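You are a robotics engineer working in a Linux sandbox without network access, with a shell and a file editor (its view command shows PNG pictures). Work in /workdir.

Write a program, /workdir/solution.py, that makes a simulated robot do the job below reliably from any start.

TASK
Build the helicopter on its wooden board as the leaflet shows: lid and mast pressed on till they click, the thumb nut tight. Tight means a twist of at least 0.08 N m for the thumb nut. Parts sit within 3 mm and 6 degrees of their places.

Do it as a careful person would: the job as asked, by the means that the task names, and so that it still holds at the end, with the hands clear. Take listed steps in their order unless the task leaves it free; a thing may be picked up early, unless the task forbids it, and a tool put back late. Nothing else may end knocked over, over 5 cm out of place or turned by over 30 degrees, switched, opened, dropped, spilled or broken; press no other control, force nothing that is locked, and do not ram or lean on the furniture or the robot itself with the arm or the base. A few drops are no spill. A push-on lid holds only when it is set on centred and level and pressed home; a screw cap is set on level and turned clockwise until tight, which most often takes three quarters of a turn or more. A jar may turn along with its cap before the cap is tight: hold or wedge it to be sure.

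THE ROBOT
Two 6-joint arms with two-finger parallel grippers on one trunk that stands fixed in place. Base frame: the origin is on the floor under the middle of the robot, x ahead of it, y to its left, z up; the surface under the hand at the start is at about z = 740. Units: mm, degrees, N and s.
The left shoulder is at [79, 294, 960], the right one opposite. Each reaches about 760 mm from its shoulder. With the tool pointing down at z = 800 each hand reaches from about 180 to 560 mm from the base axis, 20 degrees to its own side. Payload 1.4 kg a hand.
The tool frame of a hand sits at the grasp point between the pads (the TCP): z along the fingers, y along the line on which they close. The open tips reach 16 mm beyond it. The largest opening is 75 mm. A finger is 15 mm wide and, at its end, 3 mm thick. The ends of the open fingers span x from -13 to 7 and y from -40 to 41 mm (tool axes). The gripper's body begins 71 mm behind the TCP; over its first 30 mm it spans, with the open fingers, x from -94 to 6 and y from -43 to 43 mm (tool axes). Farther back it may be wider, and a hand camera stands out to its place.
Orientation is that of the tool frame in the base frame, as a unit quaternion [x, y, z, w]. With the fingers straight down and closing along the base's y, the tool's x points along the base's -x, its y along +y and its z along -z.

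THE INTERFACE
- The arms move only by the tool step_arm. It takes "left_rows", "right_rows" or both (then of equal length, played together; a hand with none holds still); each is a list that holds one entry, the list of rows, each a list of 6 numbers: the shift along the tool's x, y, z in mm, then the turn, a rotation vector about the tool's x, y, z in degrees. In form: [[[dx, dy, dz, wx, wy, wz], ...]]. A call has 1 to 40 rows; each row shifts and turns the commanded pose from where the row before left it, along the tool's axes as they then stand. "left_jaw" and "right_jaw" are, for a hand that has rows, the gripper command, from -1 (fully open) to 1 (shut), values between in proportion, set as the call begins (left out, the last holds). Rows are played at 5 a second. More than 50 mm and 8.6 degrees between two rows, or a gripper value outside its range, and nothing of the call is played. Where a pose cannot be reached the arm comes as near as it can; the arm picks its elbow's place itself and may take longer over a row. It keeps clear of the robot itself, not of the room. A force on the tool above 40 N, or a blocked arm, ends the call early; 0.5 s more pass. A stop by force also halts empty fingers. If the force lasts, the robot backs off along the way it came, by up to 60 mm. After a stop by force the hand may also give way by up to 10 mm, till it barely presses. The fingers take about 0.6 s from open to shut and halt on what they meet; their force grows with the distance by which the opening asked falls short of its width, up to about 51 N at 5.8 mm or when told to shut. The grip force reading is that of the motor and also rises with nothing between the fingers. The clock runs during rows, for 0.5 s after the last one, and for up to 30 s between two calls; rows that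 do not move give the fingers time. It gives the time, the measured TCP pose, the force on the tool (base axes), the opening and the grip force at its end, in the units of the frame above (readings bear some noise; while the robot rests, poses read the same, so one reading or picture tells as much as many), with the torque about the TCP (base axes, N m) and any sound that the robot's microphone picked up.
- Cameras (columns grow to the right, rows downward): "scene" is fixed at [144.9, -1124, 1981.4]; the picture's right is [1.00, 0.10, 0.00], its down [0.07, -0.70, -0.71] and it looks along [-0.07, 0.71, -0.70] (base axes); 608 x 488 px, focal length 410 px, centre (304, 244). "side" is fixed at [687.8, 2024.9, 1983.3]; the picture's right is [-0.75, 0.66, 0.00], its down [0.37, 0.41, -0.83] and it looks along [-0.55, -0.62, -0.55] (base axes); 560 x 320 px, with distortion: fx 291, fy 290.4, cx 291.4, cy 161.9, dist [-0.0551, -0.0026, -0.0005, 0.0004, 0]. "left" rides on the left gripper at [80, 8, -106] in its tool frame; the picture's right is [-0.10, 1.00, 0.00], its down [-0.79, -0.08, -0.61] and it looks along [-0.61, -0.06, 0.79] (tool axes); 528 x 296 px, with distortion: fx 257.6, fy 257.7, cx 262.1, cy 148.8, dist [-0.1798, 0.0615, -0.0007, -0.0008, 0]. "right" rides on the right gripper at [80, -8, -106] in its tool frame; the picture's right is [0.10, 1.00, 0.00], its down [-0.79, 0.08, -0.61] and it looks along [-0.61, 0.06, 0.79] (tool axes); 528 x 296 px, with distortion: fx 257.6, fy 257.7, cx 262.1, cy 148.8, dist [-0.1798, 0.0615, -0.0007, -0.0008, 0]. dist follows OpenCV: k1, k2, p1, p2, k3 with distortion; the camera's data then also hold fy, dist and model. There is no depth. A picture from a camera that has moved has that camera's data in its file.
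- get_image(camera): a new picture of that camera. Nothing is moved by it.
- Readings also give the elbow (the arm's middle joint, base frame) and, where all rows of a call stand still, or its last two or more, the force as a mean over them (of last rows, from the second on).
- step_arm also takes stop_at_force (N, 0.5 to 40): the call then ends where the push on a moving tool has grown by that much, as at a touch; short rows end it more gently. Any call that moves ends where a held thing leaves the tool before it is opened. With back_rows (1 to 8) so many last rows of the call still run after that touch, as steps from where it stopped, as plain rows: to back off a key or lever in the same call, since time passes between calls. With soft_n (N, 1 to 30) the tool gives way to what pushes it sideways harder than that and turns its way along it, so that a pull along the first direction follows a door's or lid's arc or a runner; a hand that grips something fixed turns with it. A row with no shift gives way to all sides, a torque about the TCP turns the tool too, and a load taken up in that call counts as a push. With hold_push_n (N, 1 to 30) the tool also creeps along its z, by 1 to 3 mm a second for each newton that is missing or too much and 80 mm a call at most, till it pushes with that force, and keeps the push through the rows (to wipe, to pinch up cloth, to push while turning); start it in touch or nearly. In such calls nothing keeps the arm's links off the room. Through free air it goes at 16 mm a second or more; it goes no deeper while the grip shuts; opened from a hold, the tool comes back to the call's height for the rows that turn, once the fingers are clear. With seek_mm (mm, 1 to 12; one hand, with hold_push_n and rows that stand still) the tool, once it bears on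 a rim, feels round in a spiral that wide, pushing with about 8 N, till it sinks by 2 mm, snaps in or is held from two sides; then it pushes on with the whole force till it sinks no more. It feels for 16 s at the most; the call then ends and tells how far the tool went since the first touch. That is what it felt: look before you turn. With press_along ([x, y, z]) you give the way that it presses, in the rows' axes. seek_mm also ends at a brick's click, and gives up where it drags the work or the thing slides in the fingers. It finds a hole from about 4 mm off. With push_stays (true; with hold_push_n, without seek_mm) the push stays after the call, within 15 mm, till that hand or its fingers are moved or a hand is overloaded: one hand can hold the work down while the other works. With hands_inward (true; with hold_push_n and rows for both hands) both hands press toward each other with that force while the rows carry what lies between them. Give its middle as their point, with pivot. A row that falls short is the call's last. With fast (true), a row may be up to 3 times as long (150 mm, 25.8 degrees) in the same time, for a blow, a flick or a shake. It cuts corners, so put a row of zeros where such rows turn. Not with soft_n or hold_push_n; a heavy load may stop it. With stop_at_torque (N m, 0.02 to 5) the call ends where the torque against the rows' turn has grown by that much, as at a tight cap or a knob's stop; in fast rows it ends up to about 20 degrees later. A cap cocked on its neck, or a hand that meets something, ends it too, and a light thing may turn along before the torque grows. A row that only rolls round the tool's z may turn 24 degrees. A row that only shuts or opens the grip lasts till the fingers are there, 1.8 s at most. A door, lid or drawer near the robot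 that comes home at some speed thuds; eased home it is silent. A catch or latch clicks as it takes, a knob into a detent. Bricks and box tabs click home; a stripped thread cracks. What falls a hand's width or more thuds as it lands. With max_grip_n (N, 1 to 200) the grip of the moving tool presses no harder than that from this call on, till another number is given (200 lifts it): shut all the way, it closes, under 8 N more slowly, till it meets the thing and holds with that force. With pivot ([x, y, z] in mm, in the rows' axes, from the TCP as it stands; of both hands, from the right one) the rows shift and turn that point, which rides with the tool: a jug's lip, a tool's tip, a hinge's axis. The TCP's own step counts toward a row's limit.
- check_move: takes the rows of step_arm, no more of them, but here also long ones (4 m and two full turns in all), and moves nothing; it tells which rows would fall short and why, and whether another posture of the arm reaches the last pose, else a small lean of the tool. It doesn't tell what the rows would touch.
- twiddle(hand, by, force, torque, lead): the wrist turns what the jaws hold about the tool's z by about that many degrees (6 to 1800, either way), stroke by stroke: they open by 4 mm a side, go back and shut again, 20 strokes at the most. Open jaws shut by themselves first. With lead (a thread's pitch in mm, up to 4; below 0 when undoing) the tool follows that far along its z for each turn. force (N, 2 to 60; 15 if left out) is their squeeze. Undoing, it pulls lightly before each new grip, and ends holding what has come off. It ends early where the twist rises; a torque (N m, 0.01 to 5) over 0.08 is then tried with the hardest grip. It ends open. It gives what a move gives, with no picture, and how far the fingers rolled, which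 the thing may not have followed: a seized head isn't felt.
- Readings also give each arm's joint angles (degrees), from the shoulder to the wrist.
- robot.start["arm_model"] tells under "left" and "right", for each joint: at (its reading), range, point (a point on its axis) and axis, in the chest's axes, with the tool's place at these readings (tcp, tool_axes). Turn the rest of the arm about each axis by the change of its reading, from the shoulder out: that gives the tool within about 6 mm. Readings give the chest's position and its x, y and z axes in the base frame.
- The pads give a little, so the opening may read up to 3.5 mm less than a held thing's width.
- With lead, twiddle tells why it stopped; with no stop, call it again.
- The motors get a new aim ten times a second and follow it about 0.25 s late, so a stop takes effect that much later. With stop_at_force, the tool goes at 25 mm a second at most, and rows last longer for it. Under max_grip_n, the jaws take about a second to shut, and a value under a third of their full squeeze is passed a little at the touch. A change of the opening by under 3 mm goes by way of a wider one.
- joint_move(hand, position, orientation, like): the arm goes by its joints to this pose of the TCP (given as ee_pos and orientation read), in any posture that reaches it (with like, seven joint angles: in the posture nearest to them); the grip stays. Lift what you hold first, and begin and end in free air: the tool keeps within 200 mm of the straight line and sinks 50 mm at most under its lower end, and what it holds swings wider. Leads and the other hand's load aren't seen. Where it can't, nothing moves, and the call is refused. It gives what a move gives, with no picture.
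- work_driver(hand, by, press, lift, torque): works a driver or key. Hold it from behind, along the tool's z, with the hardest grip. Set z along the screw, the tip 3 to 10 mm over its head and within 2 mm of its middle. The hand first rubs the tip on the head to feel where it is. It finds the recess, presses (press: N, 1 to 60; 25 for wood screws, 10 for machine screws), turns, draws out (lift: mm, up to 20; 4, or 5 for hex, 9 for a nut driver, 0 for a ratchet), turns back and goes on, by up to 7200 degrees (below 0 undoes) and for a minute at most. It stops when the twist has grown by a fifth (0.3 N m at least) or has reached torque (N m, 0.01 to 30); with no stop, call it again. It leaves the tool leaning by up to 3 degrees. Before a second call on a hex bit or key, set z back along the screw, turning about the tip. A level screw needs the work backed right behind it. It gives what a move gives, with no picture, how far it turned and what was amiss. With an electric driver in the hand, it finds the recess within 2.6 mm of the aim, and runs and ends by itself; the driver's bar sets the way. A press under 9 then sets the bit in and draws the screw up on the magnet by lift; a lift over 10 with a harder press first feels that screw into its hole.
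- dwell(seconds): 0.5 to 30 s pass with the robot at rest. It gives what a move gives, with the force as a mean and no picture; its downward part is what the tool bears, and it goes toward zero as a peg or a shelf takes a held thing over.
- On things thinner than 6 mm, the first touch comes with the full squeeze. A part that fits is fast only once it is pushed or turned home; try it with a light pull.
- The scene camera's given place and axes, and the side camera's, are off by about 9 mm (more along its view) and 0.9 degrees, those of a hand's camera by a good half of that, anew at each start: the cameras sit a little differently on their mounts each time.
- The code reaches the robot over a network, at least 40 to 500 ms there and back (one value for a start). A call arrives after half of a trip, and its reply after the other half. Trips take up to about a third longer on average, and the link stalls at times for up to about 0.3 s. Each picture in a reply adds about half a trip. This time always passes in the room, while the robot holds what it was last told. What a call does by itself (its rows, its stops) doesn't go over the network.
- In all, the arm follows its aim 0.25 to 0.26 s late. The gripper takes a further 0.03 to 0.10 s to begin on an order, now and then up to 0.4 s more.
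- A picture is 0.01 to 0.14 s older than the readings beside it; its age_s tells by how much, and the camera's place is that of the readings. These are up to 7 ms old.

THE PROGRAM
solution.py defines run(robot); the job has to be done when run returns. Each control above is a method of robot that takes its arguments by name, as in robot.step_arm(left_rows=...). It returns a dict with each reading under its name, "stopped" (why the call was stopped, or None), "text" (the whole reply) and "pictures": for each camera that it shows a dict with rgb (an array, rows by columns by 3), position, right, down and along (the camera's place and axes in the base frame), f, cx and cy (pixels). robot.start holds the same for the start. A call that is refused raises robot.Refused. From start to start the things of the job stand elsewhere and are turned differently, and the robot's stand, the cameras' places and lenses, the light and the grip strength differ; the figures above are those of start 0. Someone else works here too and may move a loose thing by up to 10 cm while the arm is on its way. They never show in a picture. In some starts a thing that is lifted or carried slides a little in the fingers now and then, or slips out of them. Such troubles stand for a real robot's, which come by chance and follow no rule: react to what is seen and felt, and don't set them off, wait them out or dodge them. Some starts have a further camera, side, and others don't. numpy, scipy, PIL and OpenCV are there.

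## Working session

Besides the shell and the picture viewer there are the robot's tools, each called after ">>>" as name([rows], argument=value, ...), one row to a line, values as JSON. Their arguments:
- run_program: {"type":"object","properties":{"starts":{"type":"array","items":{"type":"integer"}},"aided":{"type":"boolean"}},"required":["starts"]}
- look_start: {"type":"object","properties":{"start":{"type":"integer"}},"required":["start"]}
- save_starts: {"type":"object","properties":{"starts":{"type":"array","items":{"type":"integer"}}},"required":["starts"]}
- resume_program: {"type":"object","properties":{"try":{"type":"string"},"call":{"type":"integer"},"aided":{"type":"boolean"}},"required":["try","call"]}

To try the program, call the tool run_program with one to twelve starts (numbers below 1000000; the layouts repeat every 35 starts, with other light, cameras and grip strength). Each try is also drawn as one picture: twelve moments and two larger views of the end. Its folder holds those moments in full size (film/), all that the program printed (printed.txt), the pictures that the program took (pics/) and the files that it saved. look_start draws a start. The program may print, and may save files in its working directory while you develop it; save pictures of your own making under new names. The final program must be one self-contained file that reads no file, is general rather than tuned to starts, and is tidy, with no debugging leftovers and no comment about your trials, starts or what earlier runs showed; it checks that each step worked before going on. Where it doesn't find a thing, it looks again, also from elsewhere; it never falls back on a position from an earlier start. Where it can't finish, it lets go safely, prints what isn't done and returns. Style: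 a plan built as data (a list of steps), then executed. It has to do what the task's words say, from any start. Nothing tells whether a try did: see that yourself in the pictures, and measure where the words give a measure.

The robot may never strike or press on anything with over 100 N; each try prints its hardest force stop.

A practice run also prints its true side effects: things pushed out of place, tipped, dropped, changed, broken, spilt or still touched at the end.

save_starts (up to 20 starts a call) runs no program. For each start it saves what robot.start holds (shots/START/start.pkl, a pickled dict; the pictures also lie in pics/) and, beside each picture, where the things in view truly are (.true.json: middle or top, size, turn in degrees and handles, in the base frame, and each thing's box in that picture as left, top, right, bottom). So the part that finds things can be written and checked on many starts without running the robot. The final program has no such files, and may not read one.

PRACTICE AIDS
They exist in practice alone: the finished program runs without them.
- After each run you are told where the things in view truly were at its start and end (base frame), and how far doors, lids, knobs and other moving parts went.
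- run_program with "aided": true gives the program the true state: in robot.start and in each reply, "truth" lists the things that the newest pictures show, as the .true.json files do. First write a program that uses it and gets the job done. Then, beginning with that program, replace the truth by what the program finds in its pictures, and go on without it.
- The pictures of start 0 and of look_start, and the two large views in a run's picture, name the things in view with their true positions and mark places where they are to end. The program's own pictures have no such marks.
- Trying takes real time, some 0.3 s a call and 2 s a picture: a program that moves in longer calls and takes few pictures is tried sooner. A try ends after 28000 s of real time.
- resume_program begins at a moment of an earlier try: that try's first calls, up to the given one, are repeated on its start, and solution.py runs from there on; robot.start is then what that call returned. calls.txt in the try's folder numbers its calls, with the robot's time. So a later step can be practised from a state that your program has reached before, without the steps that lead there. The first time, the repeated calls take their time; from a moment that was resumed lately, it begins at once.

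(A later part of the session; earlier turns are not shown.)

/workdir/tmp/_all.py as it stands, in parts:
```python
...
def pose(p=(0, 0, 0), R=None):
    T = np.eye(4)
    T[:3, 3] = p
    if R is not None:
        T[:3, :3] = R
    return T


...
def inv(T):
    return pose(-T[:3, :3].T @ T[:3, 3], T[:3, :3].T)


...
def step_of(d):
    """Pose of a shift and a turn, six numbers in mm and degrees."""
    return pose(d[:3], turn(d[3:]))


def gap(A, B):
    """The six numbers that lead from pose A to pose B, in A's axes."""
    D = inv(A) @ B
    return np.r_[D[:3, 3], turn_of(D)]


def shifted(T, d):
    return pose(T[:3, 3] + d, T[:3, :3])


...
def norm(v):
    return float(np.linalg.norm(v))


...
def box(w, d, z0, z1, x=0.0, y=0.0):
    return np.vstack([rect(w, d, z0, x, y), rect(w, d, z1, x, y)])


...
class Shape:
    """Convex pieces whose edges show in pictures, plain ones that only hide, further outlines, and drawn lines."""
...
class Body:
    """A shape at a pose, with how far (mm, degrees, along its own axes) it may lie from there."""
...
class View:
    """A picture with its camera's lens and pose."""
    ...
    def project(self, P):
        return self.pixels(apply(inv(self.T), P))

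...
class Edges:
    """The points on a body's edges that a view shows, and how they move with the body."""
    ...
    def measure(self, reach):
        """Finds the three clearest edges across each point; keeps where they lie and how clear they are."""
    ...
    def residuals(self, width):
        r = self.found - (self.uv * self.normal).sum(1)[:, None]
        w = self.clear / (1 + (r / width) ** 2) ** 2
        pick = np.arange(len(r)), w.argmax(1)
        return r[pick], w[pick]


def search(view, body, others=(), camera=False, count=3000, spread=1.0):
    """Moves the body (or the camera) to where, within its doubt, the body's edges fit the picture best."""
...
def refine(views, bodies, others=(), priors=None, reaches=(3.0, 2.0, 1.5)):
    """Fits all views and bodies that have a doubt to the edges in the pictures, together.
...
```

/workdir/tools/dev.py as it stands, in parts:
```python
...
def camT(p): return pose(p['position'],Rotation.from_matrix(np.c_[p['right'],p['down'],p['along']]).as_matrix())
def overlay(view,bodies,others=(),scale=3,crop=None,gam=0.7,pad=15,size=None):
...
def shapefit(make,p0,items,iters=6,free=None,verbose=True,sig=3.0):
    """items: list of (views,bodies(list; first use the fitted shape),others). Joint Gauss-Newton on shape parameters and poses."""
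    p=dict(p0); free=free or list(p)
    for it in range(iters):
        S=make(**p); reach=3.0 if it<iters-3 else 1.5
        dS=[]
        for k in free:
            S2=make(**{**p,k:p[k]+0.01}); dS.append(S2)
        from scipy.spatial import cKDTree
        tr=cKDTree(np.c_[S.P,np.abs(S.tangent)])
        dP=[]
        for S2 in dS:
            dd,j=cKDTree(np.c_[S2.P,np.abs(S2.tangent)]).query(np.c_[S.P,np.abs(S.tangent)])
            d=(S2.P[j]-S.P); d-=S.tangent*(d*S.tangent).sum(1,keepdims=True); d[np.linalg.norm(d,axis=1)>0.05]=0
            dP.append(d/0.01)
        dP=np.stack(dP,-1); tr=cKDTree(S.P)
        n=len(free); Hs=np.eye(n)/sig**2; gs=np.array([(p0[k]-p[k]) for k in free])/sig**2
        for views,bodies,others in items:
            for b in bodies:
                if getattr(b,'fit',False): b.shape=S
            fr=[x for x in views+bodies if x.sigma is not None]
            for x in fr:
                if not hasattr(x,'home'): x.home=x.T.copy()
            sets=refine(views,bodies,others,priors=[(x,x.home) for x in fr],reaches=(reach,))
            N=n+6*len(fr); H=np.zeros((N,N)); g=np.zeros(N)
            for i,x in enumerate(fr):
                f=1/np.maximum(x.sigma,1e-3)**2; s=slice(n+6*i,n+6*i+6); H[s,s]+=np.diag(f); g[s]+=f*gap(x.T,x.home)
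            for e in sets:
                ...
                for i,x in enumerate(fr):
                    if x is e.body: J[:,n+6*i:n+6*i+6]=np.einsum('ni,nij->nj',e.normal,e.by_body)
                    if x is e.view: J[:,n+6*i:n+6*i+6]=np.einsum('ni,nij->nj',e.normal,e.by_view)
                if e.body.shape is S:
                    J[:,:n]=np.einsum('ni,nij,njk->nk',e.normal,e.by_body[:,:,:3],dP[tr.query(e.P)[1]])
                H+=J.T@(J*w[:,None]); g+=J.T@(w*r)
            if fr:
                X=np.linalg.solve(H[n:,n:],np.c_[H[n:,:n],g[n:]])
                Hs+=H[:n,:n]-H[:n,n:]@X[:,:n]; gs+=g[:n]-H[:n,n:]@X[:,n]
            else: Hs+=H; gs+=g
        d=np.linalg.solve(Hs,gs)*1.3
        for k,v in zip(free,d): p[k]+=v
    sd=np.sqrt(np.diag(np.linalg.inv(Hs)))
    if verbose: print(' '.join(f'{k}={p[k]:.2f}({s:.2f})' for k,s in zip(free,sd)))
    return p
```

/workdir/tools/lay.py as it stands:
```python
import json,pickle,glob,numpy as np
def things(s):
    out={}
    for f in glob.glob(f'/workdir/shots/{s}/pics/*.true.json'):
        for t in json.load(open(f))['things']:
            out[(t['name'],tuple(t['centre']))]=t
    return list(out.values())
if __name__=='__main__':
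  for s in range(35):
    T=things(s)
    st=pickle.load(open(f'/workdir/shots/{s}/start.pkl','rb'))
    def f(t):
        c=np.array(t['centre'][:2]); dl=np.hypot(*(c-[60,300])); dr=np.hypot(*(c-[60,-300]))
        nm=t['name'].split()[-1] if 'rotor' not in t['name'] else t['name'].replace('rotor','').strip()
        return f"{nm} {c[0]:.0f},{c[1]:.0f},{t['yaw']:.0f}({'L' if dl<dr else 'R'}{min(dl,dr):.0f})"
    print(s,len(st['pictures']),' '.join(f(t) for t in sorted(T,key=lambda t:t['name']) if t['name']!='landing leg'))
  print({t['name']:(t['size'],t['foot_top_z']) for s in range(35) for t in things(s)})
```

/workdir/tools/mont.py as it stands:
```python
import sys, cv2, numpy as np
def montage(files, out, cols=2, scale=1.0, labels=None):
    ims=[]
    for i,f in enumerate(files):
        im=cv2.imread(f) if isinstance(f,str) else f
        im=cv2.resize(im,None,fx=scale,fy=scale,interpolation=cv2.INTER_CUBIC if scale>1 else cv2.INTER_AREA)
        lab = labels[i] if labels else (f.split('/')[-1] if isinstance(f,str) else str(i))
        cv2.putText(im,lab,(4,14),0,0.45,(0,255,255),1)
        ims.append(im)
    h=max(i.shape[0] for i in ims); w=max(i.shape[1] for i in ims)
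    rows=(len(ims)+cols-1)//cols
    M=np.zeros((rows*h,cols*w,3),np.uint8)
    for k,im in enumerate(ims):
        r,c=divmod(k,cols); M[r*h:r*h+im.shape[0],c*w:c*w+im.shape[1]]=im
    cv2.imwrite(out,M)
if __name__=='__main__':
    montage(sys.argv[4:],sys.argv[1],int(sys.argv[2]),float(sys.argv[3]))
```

```bash
cd /workdir; cat > tmp/fing.py <<'EOF'
import sys; sys.path.insert(0,'tools')
from dev import *
rd=lambda r,h: pose(r[h+'_ee_pos'],Rotation.from_quat(r[h+'_orientation']).as_matrix())
def finger(xn=-0.5,zt=17.5,f0=-9.5,f1=-19,f2=-30,f3=-47,f4=-66,f5=-88,o0=3,o1=7,o2=11,o3=17,o4=21.5,o5=25,i0=0.3,i1=1.2,i2=2,i3=3,i4=3.6,i5=4.1,zb=-58.3,z5=-51):
    rows=[(zt,f0,i0,o0),(0,f1,i1,o1),(-15,f2,i2,o2),(-30,f3,i3,o3),(-42,f4,i4,o4),(z5,f5,i5,o5),(zb,f5,5,o5)]
    sl=[np.array([(xn,i,z),(xn,o,z),(f,o,z),(f,i,z)]) for z,f,i,o in rows]
    lines=[]
    for a,b in zip(sl,sl[1:]):
        lines+=[(np.array([a[1],b[1]]),np.array([1.,0,0]))]
        if b[0,2]>zb: lines+=[(np.array([a[3],b[3]]),np.array([0,-1.,0]))]
    lines+=[(sl[0][:2],np.array([1.,0,0])),(sl[0][[0,3]],np.array([0,-1.,0])),(sl[-1][:2],np.array([1.,0,0]))]
    return Shape([],[np.vstack([a,b]) for a,b in zip(sl,sl[1:])],lines,spacing=0.7)
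def mirror(p,M):
    p=dict(p); p['rgb']=p['rgb'][:,::-1].copy(); p['cx']=p['rgb'].shape[1]-p['cx']; d=np.array(p['dist']); d[3]*=-1; p['dist']=d
    return p,np.diag([1,-1,1,1.])@M@np.diag([-1,1,1,1.])
if __name__=='__main__':
  import inspect
  p0={k:v.default for k,v in inspect.signature(finger).parameters.items()}
  S=finger(); items=[]; names=[]
  for s in (3,5,9,29):
    L=pickle.load(open(f'runs/006_start{s}/log.pkl','rb'))
    for h in ('left','right'):
        Ms=np.array([gap(rd(l['r'],h),camT(l['p']['pictures'][h])) for l in L['log'] if l['h']==h])
        print(s,h,Ms.mean(0),Ms.std(0))
        M=step_of(Ms.mean(0))
        for sg in (1,-1):
            views=[]
            for l in L['log']:
                if l['name']=='jaw' and l['h']==h and l['r'][h+'_gripper_width']>10:
                    p=l['p']['pictures'][h]; w=l['r'][h+'_gripper_width']
                    p,MM=(p,M) if sg>0 else mirror(p,M)
                    v=View(p,shifted(MM,(0,-w/2,0))); views.append(v)
                    if (h=='left')==(sg>0): v.covers=[(Shape([box(6,80,-75,-57,2,-10)]),inv(v.T),0)]
                    else: v.covers=[(Shape([box(6,80,-75,-57,2,10-w)]),inv(v.T),0)]
            b=Body(S,np.eye(4),(4,4,4,.5,.5,.5)); b.fit=True; b.home=np.eye(4)
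            search(views[0],b); refine(views,[b],priors=[(b,np.eye(4))])
            items.append((views,[b],[])); names.append((s,h,sg))
  p=shapefit(finger,p0,items,iters=8,free=[k for k in p0 if k not in('i1','i2','i3','i4','i5','i0')],sig=5)
  for n,(v,b,_) in zip(names,items): print(n,gap(np.eye(4),b[0].T),round(b[0].match,2))
  montage([overlay(v,items[k][1],crop=True,size=(450,450)) for k in (2,3) for v in items[k][0]],'tmp/m.png',4)
EOF
python tmp/fing.py
```

```text
3 left [  79.88    8.31 -105.77  -28.47  -31.26   91.76] [0.58 0.6  0.24 0.11 0.19 0.07]
3 right [  78.84   -8.16 -106.54  -30.61  -27.64   81.07] [0.37 0.51 0.26 0.06 0.08 0.08]
5 left [  79.66    7.59 -105.8   -28.45  -31.42   91.75] [0.44 0.37 0.17 0.09 0.08 0.07]
5 right [  79.64   -7.42 -106.44  -30.53  -27.75   81.06] [0.53 0.31 0.23 0.06 0.07 0.05]
9 left [  79.92    8.12 -105.78  -28.5   -31.31   91.75] [0.4  0.37 0.24 0.09 0.12 0.04]
9 right [  79.03   -8.03 -106.42  -30.64  -27.73   81.08] [0.42 0.5  0.29 0.09 0.08 0.06]
29 left [  79.67    8.13 -105.9   -28.38  -31.32   91.78] [0.48 0.3  0.3  0.06 0.09 0.06]
29 right [  79.09   -8.16 -106.49  -30.57  -27.67   81.18] [0.49 0.53 0.28 0.09 0.08 0.05]
xn=20.77(0.92) zt=19.56(0.61) f0=8.07(1.18) f1=-19.90(0.98) f2=-32.50(0.94) f3=-46.52(0.98) f4=-57.24(1.08) f5=-88.99(3.97) o0=2.59(0.28) o1=6.37(0.26) o2=10.71(0.31) o3=17.02(0.33) o4=22.09(0.35) o5=26.54(0.23) zb=-58.66(0.46) z5=-52.06(0.65)
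(3, 'left', 1) [-0.67 -1.45  7.69  0.28 -0.18 -0.2 ] 0.22
(3, 'left', -1) [ 3.38 -1.41  1.6   0.11  0.5   1.26] 0.23
(3, 'right', 1) [-3.49 -1.39  5.62 -0.18  0.14  0.08] 0.32
(3, 'right', -1) [-3.34 -1.04  6.46  0.3  -0.03 -0.11] 0.21
(5, 'left', 1) [ 2.85 -0.05  3.69  0.16  0.02 -0.16] 0.23
(5, 'left', -1) [ 2.15 -2.39  2.64  0.01  0.03  0.37] 0.26
(5, 'right', 1) [ 7.75 -0.65 -0.71 -0.37 -0.46  0.06] 0.32
(5, 'right', -1) [ 7.41 -1.35  0.64 -0.29 -0.3   0.1 ] 0.24
(9, 'left', 1) [ 9.24  4.34  4.24 -0.07 -0.25 -0.34] 0.31
(9, 'left', -1) [ 1.89  1.22  2.17  0.25 -0.08 -0.36] 0.09
(9, 'right', 1) [ 5.29 -4.27  0.45  0.3   0.25  0.63] 0.28
(9, 'right', -1) [ 5.41  2.28  2.61 -0.11 -0.23 -0.17] 0.26
(29, 'left', 1) [ 2.89 -6.82  6.66 -0.09 -0.12  0.17] 0.17
(29, 'left', -1) [6.5  4.42 3.15 0.58 0.61 0.69] 0.31
(29, 'right', 1) [-3.38 -2.24  7.08  0.07  0.26  0.41] 0.31
(29, 'right', -1) [-3.13 -0.28  7.26  0.1   0.1   0.03] 0.22
```

View /workdir/tmp/m.png

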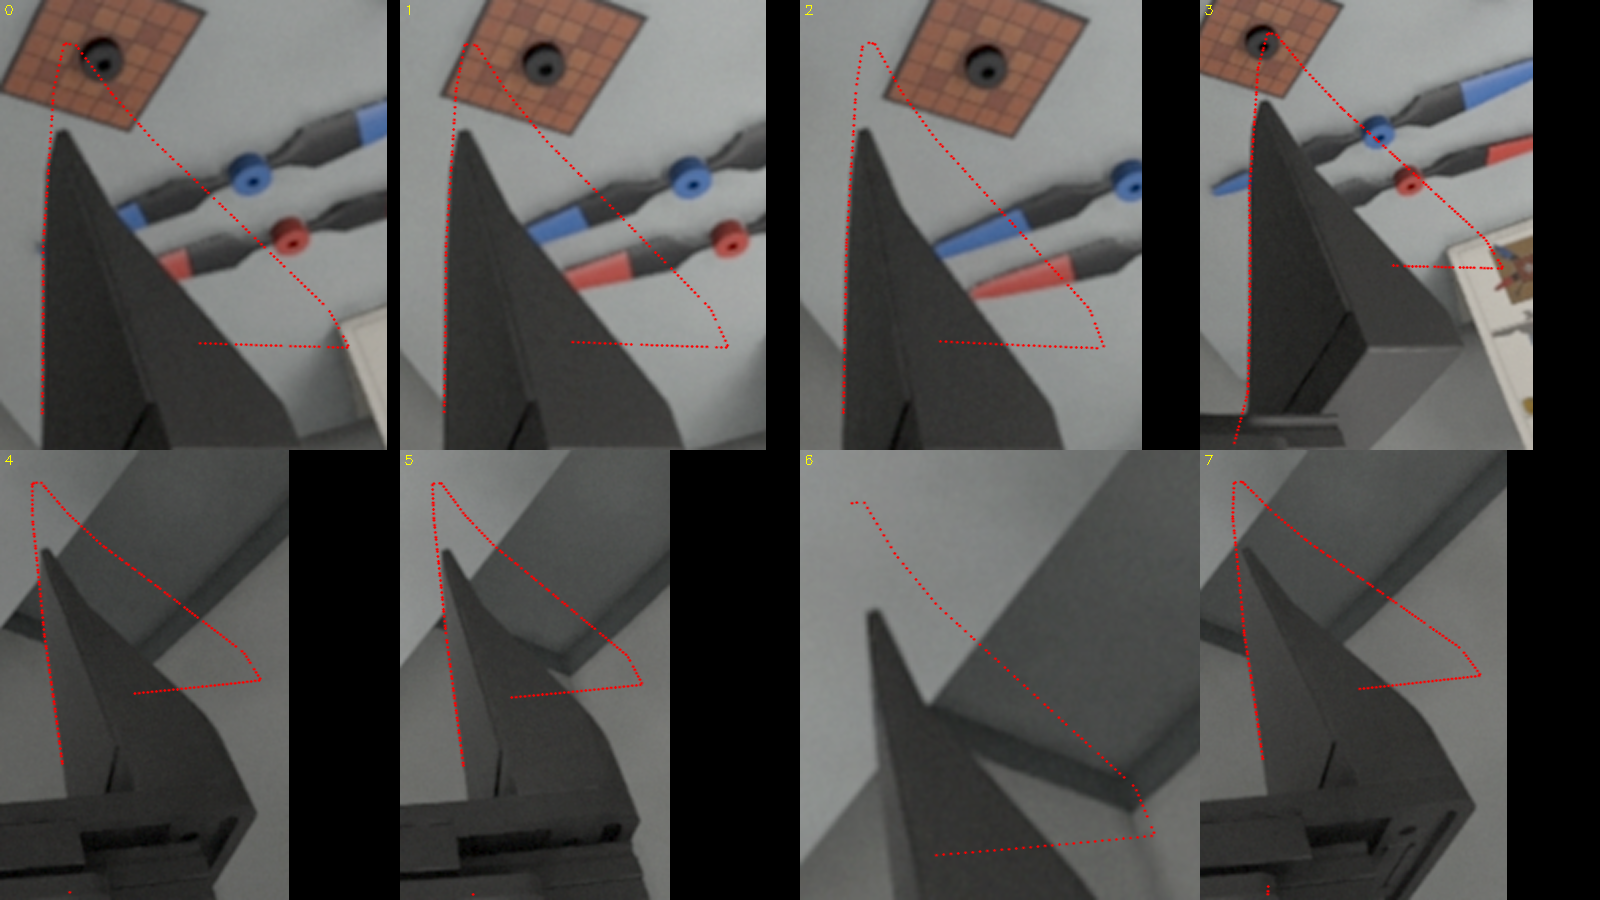

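```bash
cd /workdir; python - <<'EOF'
s=open('tools/dev.py').read()
s=s.replace("        for views,bodies,others in items:\n            for b in bodies:","        back=[]\n        for views,bodies,others in items:\n            for b in bodies:")
s=s.replace("Hs+=H[:n,:n]-H[:n,n:]@X[:,:n]; gs+=g[:n]-H[:n,n:]@X[:,n]","Hs+=H[:n,:n]-H[:n,n:]@X[:,:n]; gs+=g[:n]-H[:n,n:]@X[:,n]; back.append((fr,X))")
s=s.replace("        d=np.linalg.solve(Hs,gs)*1.3\n","        d=np.linalg.solve(Hs,gs); d*=min(1,2/np.abs(d).max())\n        for fr,X in back:\n            e=X[:,n]-X[:,:n]@d\n            for i,x in enumerate(fr): x.T=x.T@step_of(e[6*i:6*i+6])\n")
s=s.replace("    sd=np.sqrt(np.diag(np.linalg.inv(Hs)))","    S=make(**p)\n    for views,bodies,others in items:\n        for b in bodies:\n            if getattr(b,'fit',False): b.shape=S\n    sd=np.sqrt(np.diag(np.linalg.inv(Hs)))")
open('tools/dev.py','w').write(s)
EOF
sed -i "s/        print(s,h,Ms.mean(0),Ms.std(0))//" tmp/fing.py
python tmp/fing.py
```

```text
xn=4.85(0.90) zt=12.84(0.29) f0=-5.26(0.94) f1=-21.21(0.93) f2=-33.59(0.93) f3=-47.23(0.96) f4=-57.84(1.05) f5=-86.39(3.72) o0=3.04(0.09) o1=5.32(0.08) o2=8.35(0.11) o3=14.77(0.15) o4=19.85(0.15) o5=24.73(0.13) zb=-61.60(0.26) z5=-53.95(0.28)
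(3, 'left', 1) [-1.88 -0.86  6.89 -0.11 -0.35  0.08] 0.63
(3, 'left', -1) [-0.65 -0.28  3.15  0.32  0.85  1.1 ] 0.88
(3, 'right', 1) [-5.05 -0.82  3.3   0.32 -0.04  0.76] 0.88
(3, 'right', -1) [-5.48 -0.4   6.29 -0.06 -0.13  0.03] 0.72
(5, 'left', 1) [-0.06  0.59  3.75 -0.42 -0.06 -0.43] 0.71
(5, 'left', -1) [ 0.08 -1.62  1.43  0.57 -0.06  0.92] 0.82
(5, 'right', 1) [ 5.56 -0.28 -4.44 -0.59  0.13  0.04] 0.7
(5, 'right', -1) [ 3.92 -0.72  0.   -1.2  -0.6  -0.19] 0.53
(9, 'left', 1) [ 6.6   4.92  1.88 -0.67 -0.39 -0.37] 0.7
(9, 'left', -1) [ 5.41 -4.66 -0.45 -0.14  0.36 -0.56] 0.53
(9, 'right', 1) [ 4.14 -3.7  -1.35  0.74  0.45  1.21] 0.8
(9, 'right', -1) [ 3.66  2.88  1.46 -0.68 -0.17 -0.12] 0.67
(29, 'left', 1) [ 1.47 -6.33  5.86 -0.09 -0.6   0.41] 0.58
(29, 'left', -1) [ 3.07  5.1   2.31  0.13 -0.01  0.16] 0.85
(29, 'right', 1) [-5.19 -1.79  4.11  0.56  0.28  0.91] 0.85
(29, 'right', -1) [-6.06  0.55  7.3  -0.25 -0.02  0.29] 0.71
```

View /workdir/tmp/m.png

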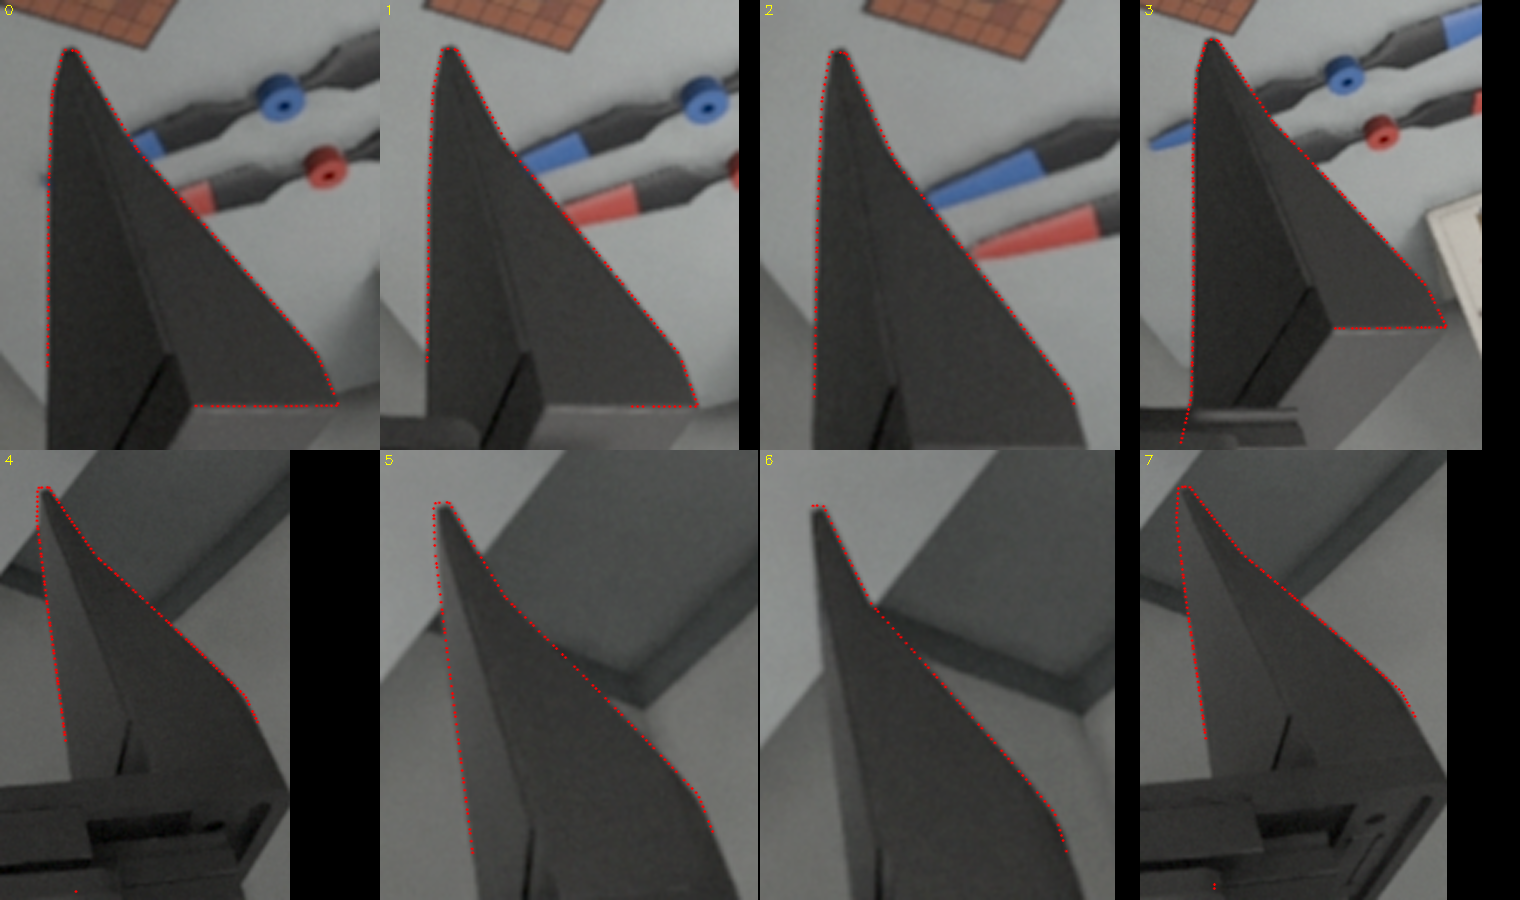

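```bash
cd /workdir; cat > tmp/fing2.py <<'EOF'
import sys; sys.path.insert(0,'tools'); sys.path.insert(0,'tmp')
from dev import *
from fing import mirror,rd
from scipy.spatial import cKDTree
# columns z, near x, far x, inner y, outer y
base=np.array([(15.7,5.5,-4.7,0.3,3),(2.5,5.5,-20,1.2,5.3),(-12.5,5.5,-33,2,8.35),(-27.5,5.5,-46.6,3,14.8),(-39.5,5.5,-57,3.6,19.85),(-51.3,5.5,-80,4.1,24.7),(-59,5.5,-86,5,24.7)])
def hand(tabs,w):
    lines=[];solids=[]
    for s,tab in zip((1,-1),tabs):
        sl=[np.array([(n,s*(i+w/2),z),(n,s*(o+w/2),z),(f,s*(o+w/2),z),(f,s*(i+w/2),z)]) for z,n,f,i,o in tab]
        X=np.array([1.,0,0]); Y=np.array([0,-s,0.])
        for k,(a,b) in enumerate(zip(sl,sl[1:])):
            if k<5 or s>0: lines+=[(np.array([a[1],b[1]]),X)]
            if k<4: lines+=[(np.array([a[3],b[3]]),Y)]
            solids.append(np.vstack([a,b]))
        lines+=[(sl[0][:2],X),(sl[0][[0,3]],Y)]
        if s>0: lines+=[(sl[-1][:2],X)]
    solids.append(box(8,60,-75,-59,3,5-w/2)); solids.append(box(90,86,-100,-69,-41))
    return Shape([],solids,lines,spacing=0.7)
def unpack(x):
    tabs=[]
    for k in range(2):
        y=x[k*19:(k+1)*19]; t=base.copy()
        t[:,1]+=y[0]+y[1]*t[:,0]/50; t[[0,2,5,6],0]+=y[2:6]; t[:5,2]+=y[6:11]; t[:,4]+=y[[11,12,13,14,15,16,16]]; t[:,3]+=y[17]+y[18]*t[:,0]/50
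        tabs.append(t)
    return tabs
if __name__=='__main__':
  M0={}; groups=[]
  for h in('left','right'):
    M0[h]=step_of(np.mean([gap(rd(st,h),camT(st['pictures'][h])) for st in (pickle.load(open(f'shots/{s}/start.pkl','rb')) for s in range(35))],0)); print(h,gap(np.eye(4),M0[h]))
  def mk(p,h): 
    p,M=(p,M0[h]) if h=='right' else mirror(p,M0[h]); v=View(p,M,(4,4,4,.6,.6,.6)); v.home=M; return v
  for s in range(35):
    st=pickle.load(open(f'shots/{s}/start.pkl','rb'))
    for h in('left','right'):
        g=[(mk(st['pictures'][h],h),75.0)]
        if s in (3,5,9,29):
            L=pickle.load(open(f'runs/006_start{s}/log.pkl','rb'))
            g+=[(mk(l['p']['pictures'][h],h),round(l['r'][h+'_gripper_width'])) for l in L['log'] if l['name']=='jaw' and l['h']==h]
        groups.append((s,h,g))
  x=np.zeros(38); n=38
  S=hand(unpack(x),75)
  for s,h,g in groups:
    v=g[0][0]; b=Body(S,np.eye(4)); search(v,b,camera=True); refine([v],[b],priors=[(v,v.home)]); v.maps={}
  for it in range(8):
    ws=sorted({w for _,_,g in groups for _,w in g}); Ss={};dP={}
    for w in ws:
        Ss[w]=S=hand(unpack(x),w); D=[]
        for k in range(n):
            S2=hand(unpack(x+0.01*np.eye(n)[k]),w); j=cKDTree(S2.P).query(S.P)[1]; d=S2.P[j]-S.P; d-=S.tangent*(d*S.tangent).sum(1,keepdims=True); d[np.linalg.norm(d,axis=1)>.05]=0; D.append(d/.01)
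        dP[w]=np.stack(D,-1)
    Hs=np.eye(n)/2**2; gs=-x/4; back=[]; ms=[]
    reach=2.5 if it<4 else 1.5
    for s,h,g in groups:
        v0=g[0][0]; H=np.zeros((n+6,n+6)); gg=np.zeros(n+6); f=1/v0.sigma**2; H[n:,n:]=np.diag(f); gg[n:]=f*gap(v0.T,v0.home)
        for v,w in g:
            v.T=v0.T; e=Edges(v,Body(Ss[w],np.eye(4))); e.measure(reach); r,wt=e.residuals(.5*reach)
            J=np.c_[np.einsum('ni,nij,njk->nk',e.normal,e.by_body[:,:,:3],dP[w][cKDTree(Ss[w].P).query(e.P)[1]]),np.einsum('ni,nij->nj',e.normal,e.by_view)]
            H+=J.T@(J*wt[:,None]); gg+=J.T@(wt*r)
            if v is v0: ms.append(wt.mean())
        X=np.linalg.solve(H[n:,n:],np.c_[H[n:,:n],gg[n:]]); Hs+=H[:n,:n]-H[:n,n:]@X[:,:n]; gs+=gg[:n]-H[:n,n:]@X[:,n]; back.append((v0,X))
    d=np.linalg.solve(Hs,gs); d*=min(1,2/abs(d).max()); x+=d
    for v0,X in back: v0.T=v0.T@step_of(X[:,n]-X[:,:n]@d)
    print(it,np.mean(ms),np.min(ms),abs(d).max())
  print(*unpack(x),sep='\n')
  for hh in ('left','right'):
    E=np.array([gap(g[0][0].home,g[0][0].T) for s,h,g in groups if h==hh]); print(hh,E.mean(0),E.std(0),abs(E).max(0))
  pickle.dump((unpack(x),{(s,h):gap(g[0][0].home,g[0][0].T) for s,h,g in groups}),open('tmp/fing.pkl','wb'))
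  o=np.argsort(ms)[[0,1,2,10,30,60]]
  montage([overlay(groups[k][2][0][0],[Body(hand(unpack(x),75),np.eye(4))],crop=True,size=(800,450),gam=.5) for k in o],'tmp/m.png',2)
EOF
python tmp/fing2.py
```

```text
left [  79.33    7.8  -105.54  -28.45  -31.34   91.75]
right [  79.48   -7.84 -106.53  -30.56  -27.71   81.09]
0 0.7891423245512147 0.5626813549961123 2.0
1 0.8068838069782446 0.5713338790207254 1.478681592126179
2 0.8122919720588162 0.5781064126124248 0.632910010670879
3 0.81682750461411 0.5769004038068721 0.5137498442782064
4 0.7725009011733135 0.490506514106684 0.35633157375903346
5 0.7787515810053427 0.5083113096231102 0.24389551812054394
6 0.7834399520862242 0.5068011118951739 0.2721904620727952
7 0.7856016591197716 0.5094533272781124 0.20752908001823464
[[ 16.48   5.51  -5.18  -0.24   2.43]
 [  2.5    5.51 -20.5    0.43   4.95]
 [ -9.99   5.51 -30.86   1.03   7.25]
 [-27.5    5.51 -45.37   1.74  14.6 ]
 [-39.5    5.51 -55.     2.14  19.64]
 [-51.72   5.51 -80.     2.44  24.72]
 [-57.74   5.51 -86.     3.24  24.72]]
[[ 16.57   5.51  -5.32  -0.06   2.61]
 [  2.5    5.36 -21.19   0.54   5.24]
 [ -9.67   5.19 -30.74   1.08   7.58]
 [-27.5    5.02 -44.43   1.7   15.17]
 [-39.5    4.88 -55.81   2.04  20.47]
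 [-51.44   4.75 -80.     2.28  24.7 ]
 [-59.     4.66 -86.     3.02  24.7 ]]
left [ 0.6   0.4   1.09  0.03  0.06 -0.07] [3.84 2.53 5.84 0.25 0.29 0.32] [ 9.5   4.83 15.03  0.84  0.82  0.76]
right [-0.43 -1.26  1.55  0.02 -0.03 -0.09] [2.74 3.36 5.62 0.28 0.3  0.32] [ 7.02  7.87 13.85  0.53  0.75  0.91]
```

View /workdir/tmp/m.png

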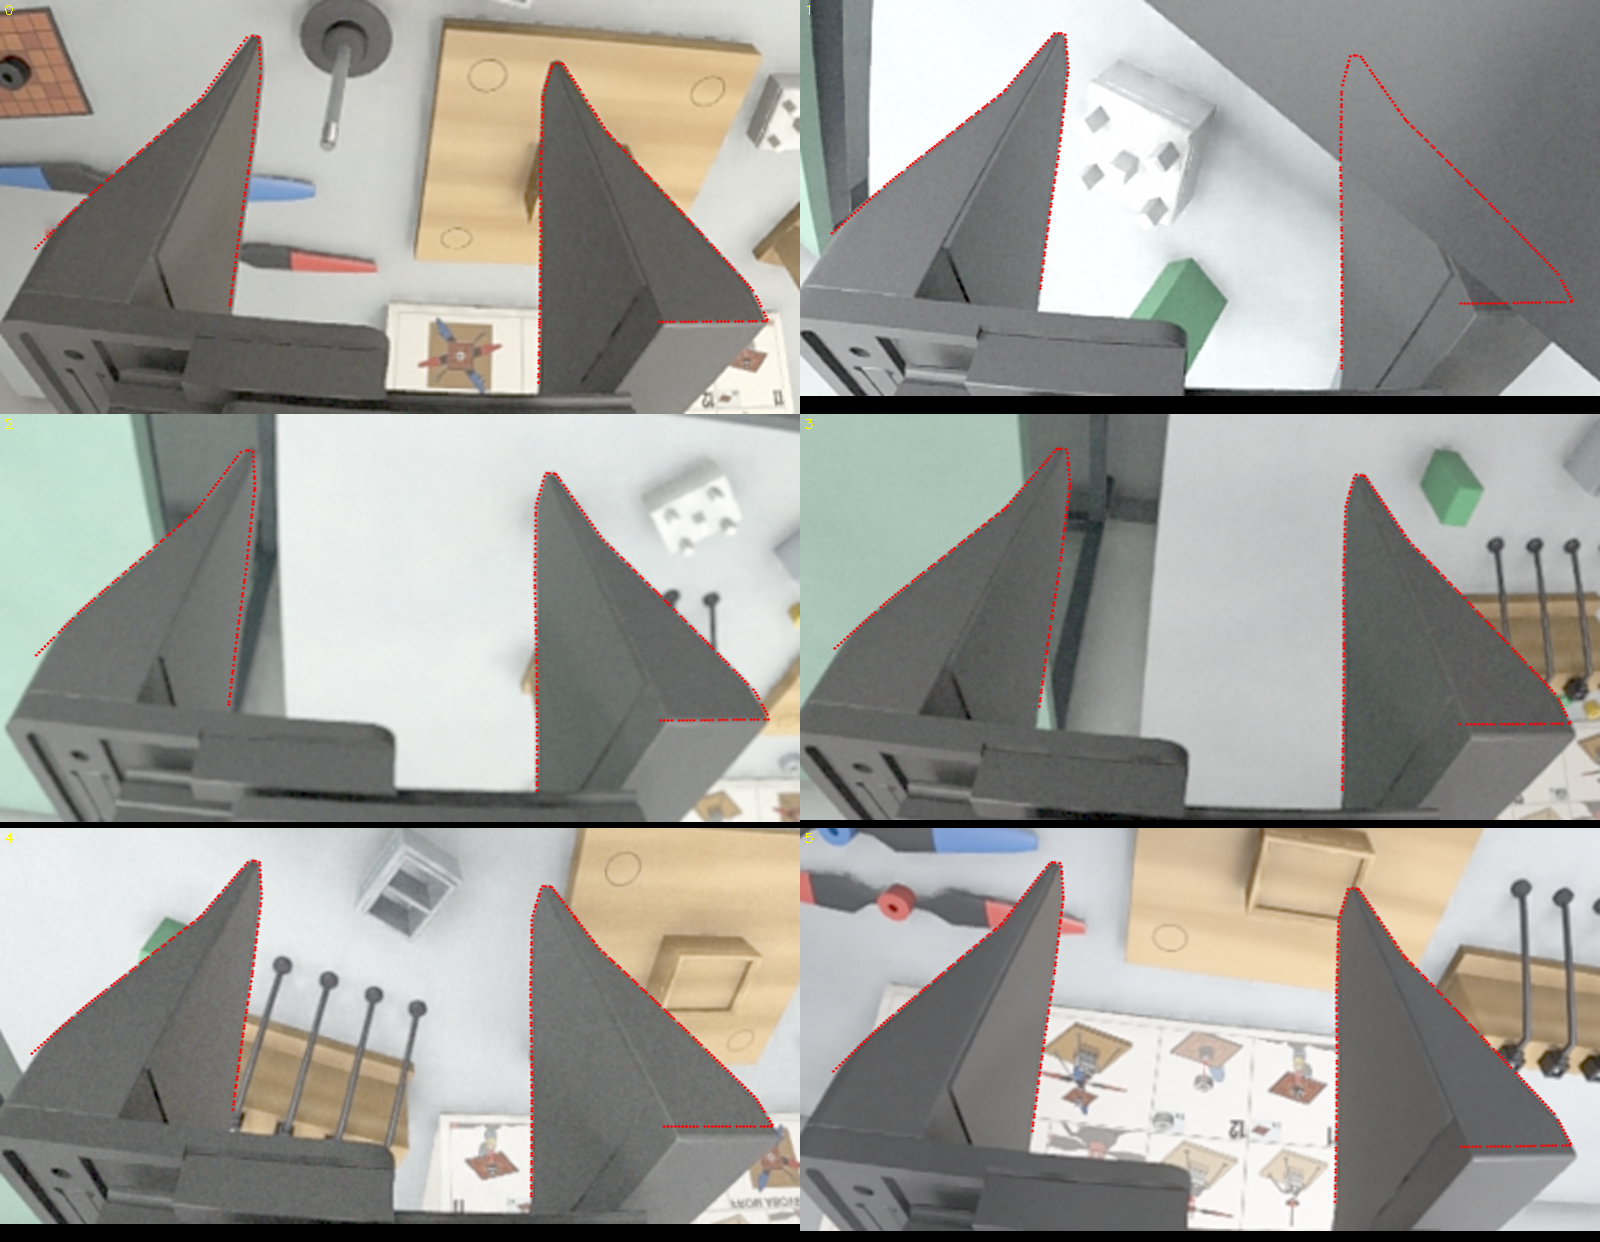

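```bash
cd /workdir; cat > tmp/cu.py <<'EOF'
import sys; sys.path.insert(0,'tools')
from dev import *
L=pickle.load(open('runs/005_start0/log.pkl','rb'))
TH={}
for t in things(0): TH.setdefault(t['name'],[]).append(t)
def pic(i): return L[i]['p']['pictures'][L[i]['h']]
def crop(i,c,r,size=450,gam=0.7):
    p=pic(i); v=View(p,camT(p)); u=v.project(np.array([c],float))[0]; d=norm(v.T[:3,3]-c); R=int(r*257/d)
    im=cv2.copyMakeBorder((255*(p['rgb'][:,:,::-1]/255)**gam).astype(np.uint8),300,300,300,300,0)
    x,y=(u+300).astype(int); im=im[y-R:y+R,x-R:x+R][::-1,::-1]
    return cv2.resize(im,(size,size),interpolation=cv2.INTER_CUBIC)
if __name__=='__main__':
  for k,t in TH.items(): print(k,[(x['centre'],x['yaw']) for x in t])
  f=TH['fuselage'][0]['centre']; l=TH['fuselage lid'][0]['centre']
  montage([crop(i,f,55,gam=.8) for i in (0,1,2,6)]+[crop(i,l,55,gam=1.3) for i in (3,4,5,7)],'tmp/m.png',4)
EOF
python tmp/cu.py
```

```text
fuselage [([368.0, 200.0, 762.0], 150.0)]
flight cell [([418.0, 363.0, 765.0], -122.0), ([330.0, 389.0, 765.0], -79.0)]
landing leg [([521.0, 251.0, 789.0], -168.0), ([529.0, 214.0, 789.0], -168.0), ([537.0, 176.0, 789.0], -168.0), ([545.0, 139.0, 789.0], -168.0)]
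red rotor [([589.0, -364.0, 748.0], -98.0)]
mast spacer [([633.0, -110.0, 748.0], -7.0), ([314.0, -317.0, 748.0], 167.0)]
blue rotor [([518.0, -337.0, 748.0], -90.0)]
solar panel [([421.0, -456.0, 748.0], 15.0)]
fuselage lid [([316.0, 274.0, 757.0], -178.0)]
rotor mast [([437.0, -210.0, 802.0], -104.0)]
thumb nut [([378.0, -350.0, 747.0], -12.0)]
leg holder [([581.0, 205.0, 787.0], -78.0)]
```

View /workdir/tmp/m.png

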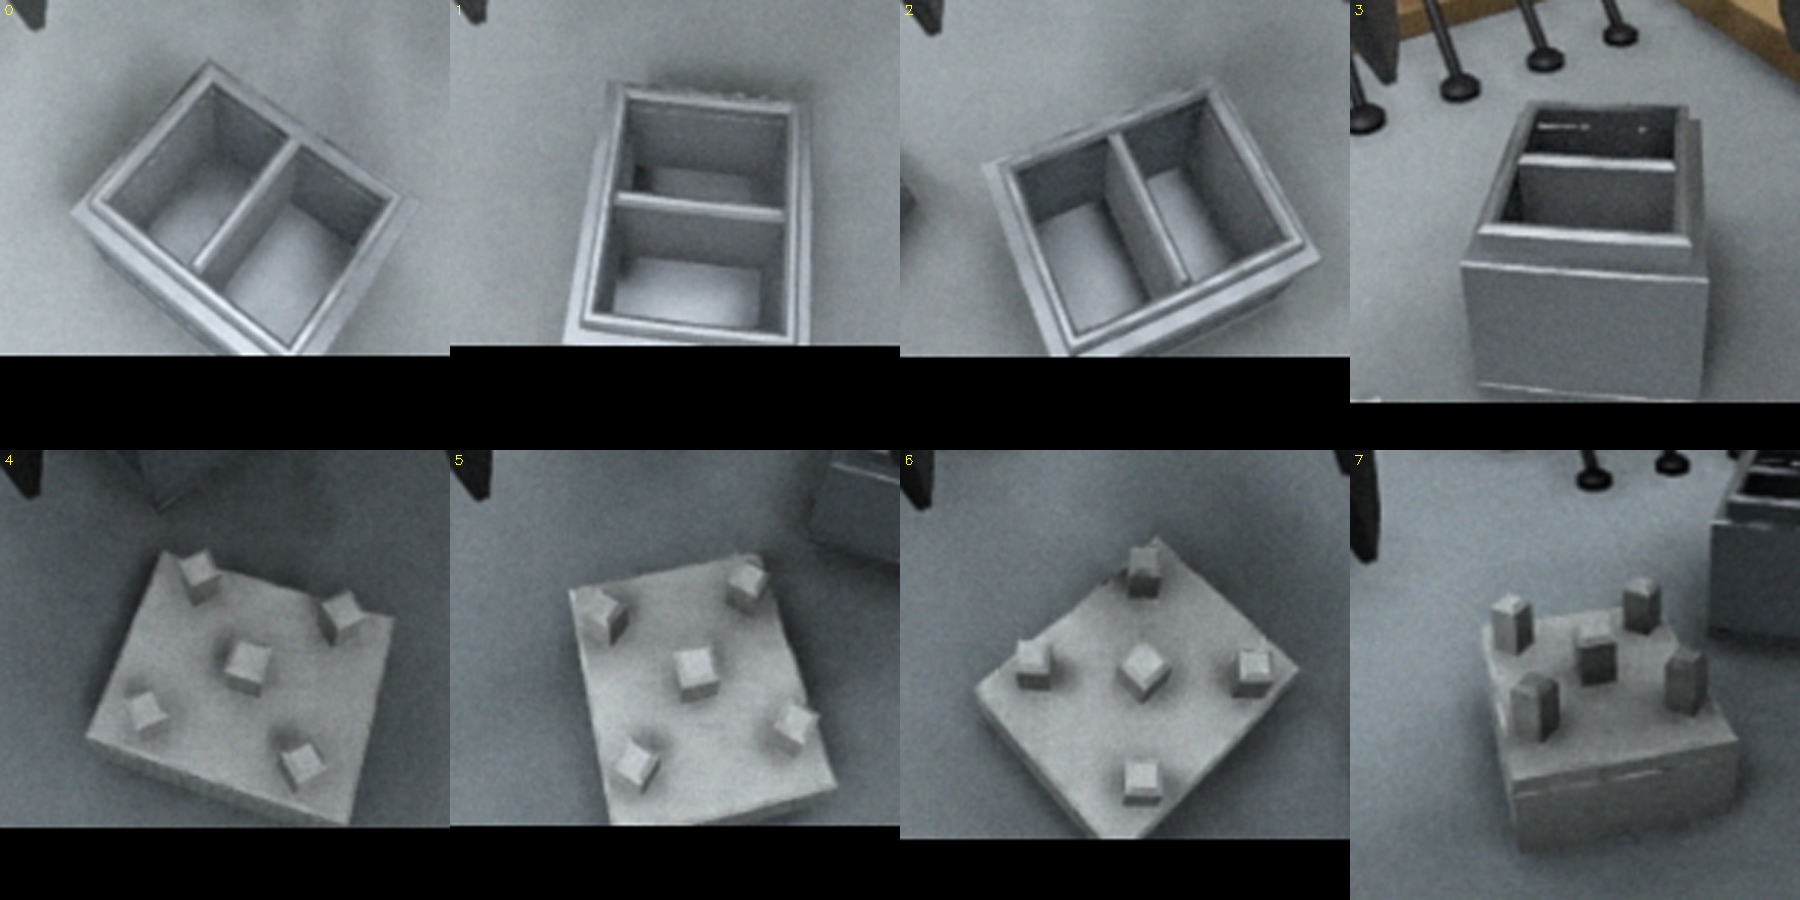

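```bash
cd /workdir; cat > tmp/t1.py <<'EOF'
import sys; sys.path.insert(0,'tmp')
from cu import *
c=[545,195,800]; m=TH['rotor mast'][0]['centre']
montage([crop(i,c,110,600,gam=.55) for i in (8,9,10,11,12)]+[crop(20,m,90,600,gam=.5)],'tmp/m.png',3)
ims=[crop(18,m,90,gam=.5),crop(19,m,90,gam=.5)]
for i in range(25,35):
    p=pic(i); v=View(p,camT(p)); cs=[t['centre'] for k in ('mast spacer','thumb nut','solar panel','red rotor','blue rotor') for t in TH[k]]
    ks=[k for k in ('mast spacer','thumb nut','solar panel','red rotor','blue rotor') for t in TH[k]]
    j=np.argmin(np.linalg.norm(np.array(cs)-L[i]['cmd'][:3,3],axis=1))
    ims.append(crop(i,cs[j],{'mast spacer':30,'thumb nut':30,'solar panel':80}.get(ks[j],120)))
montage(ims,'tmp/m2.png',4)
EOF
python tmp/t1.py
```

```text
(no output)
```

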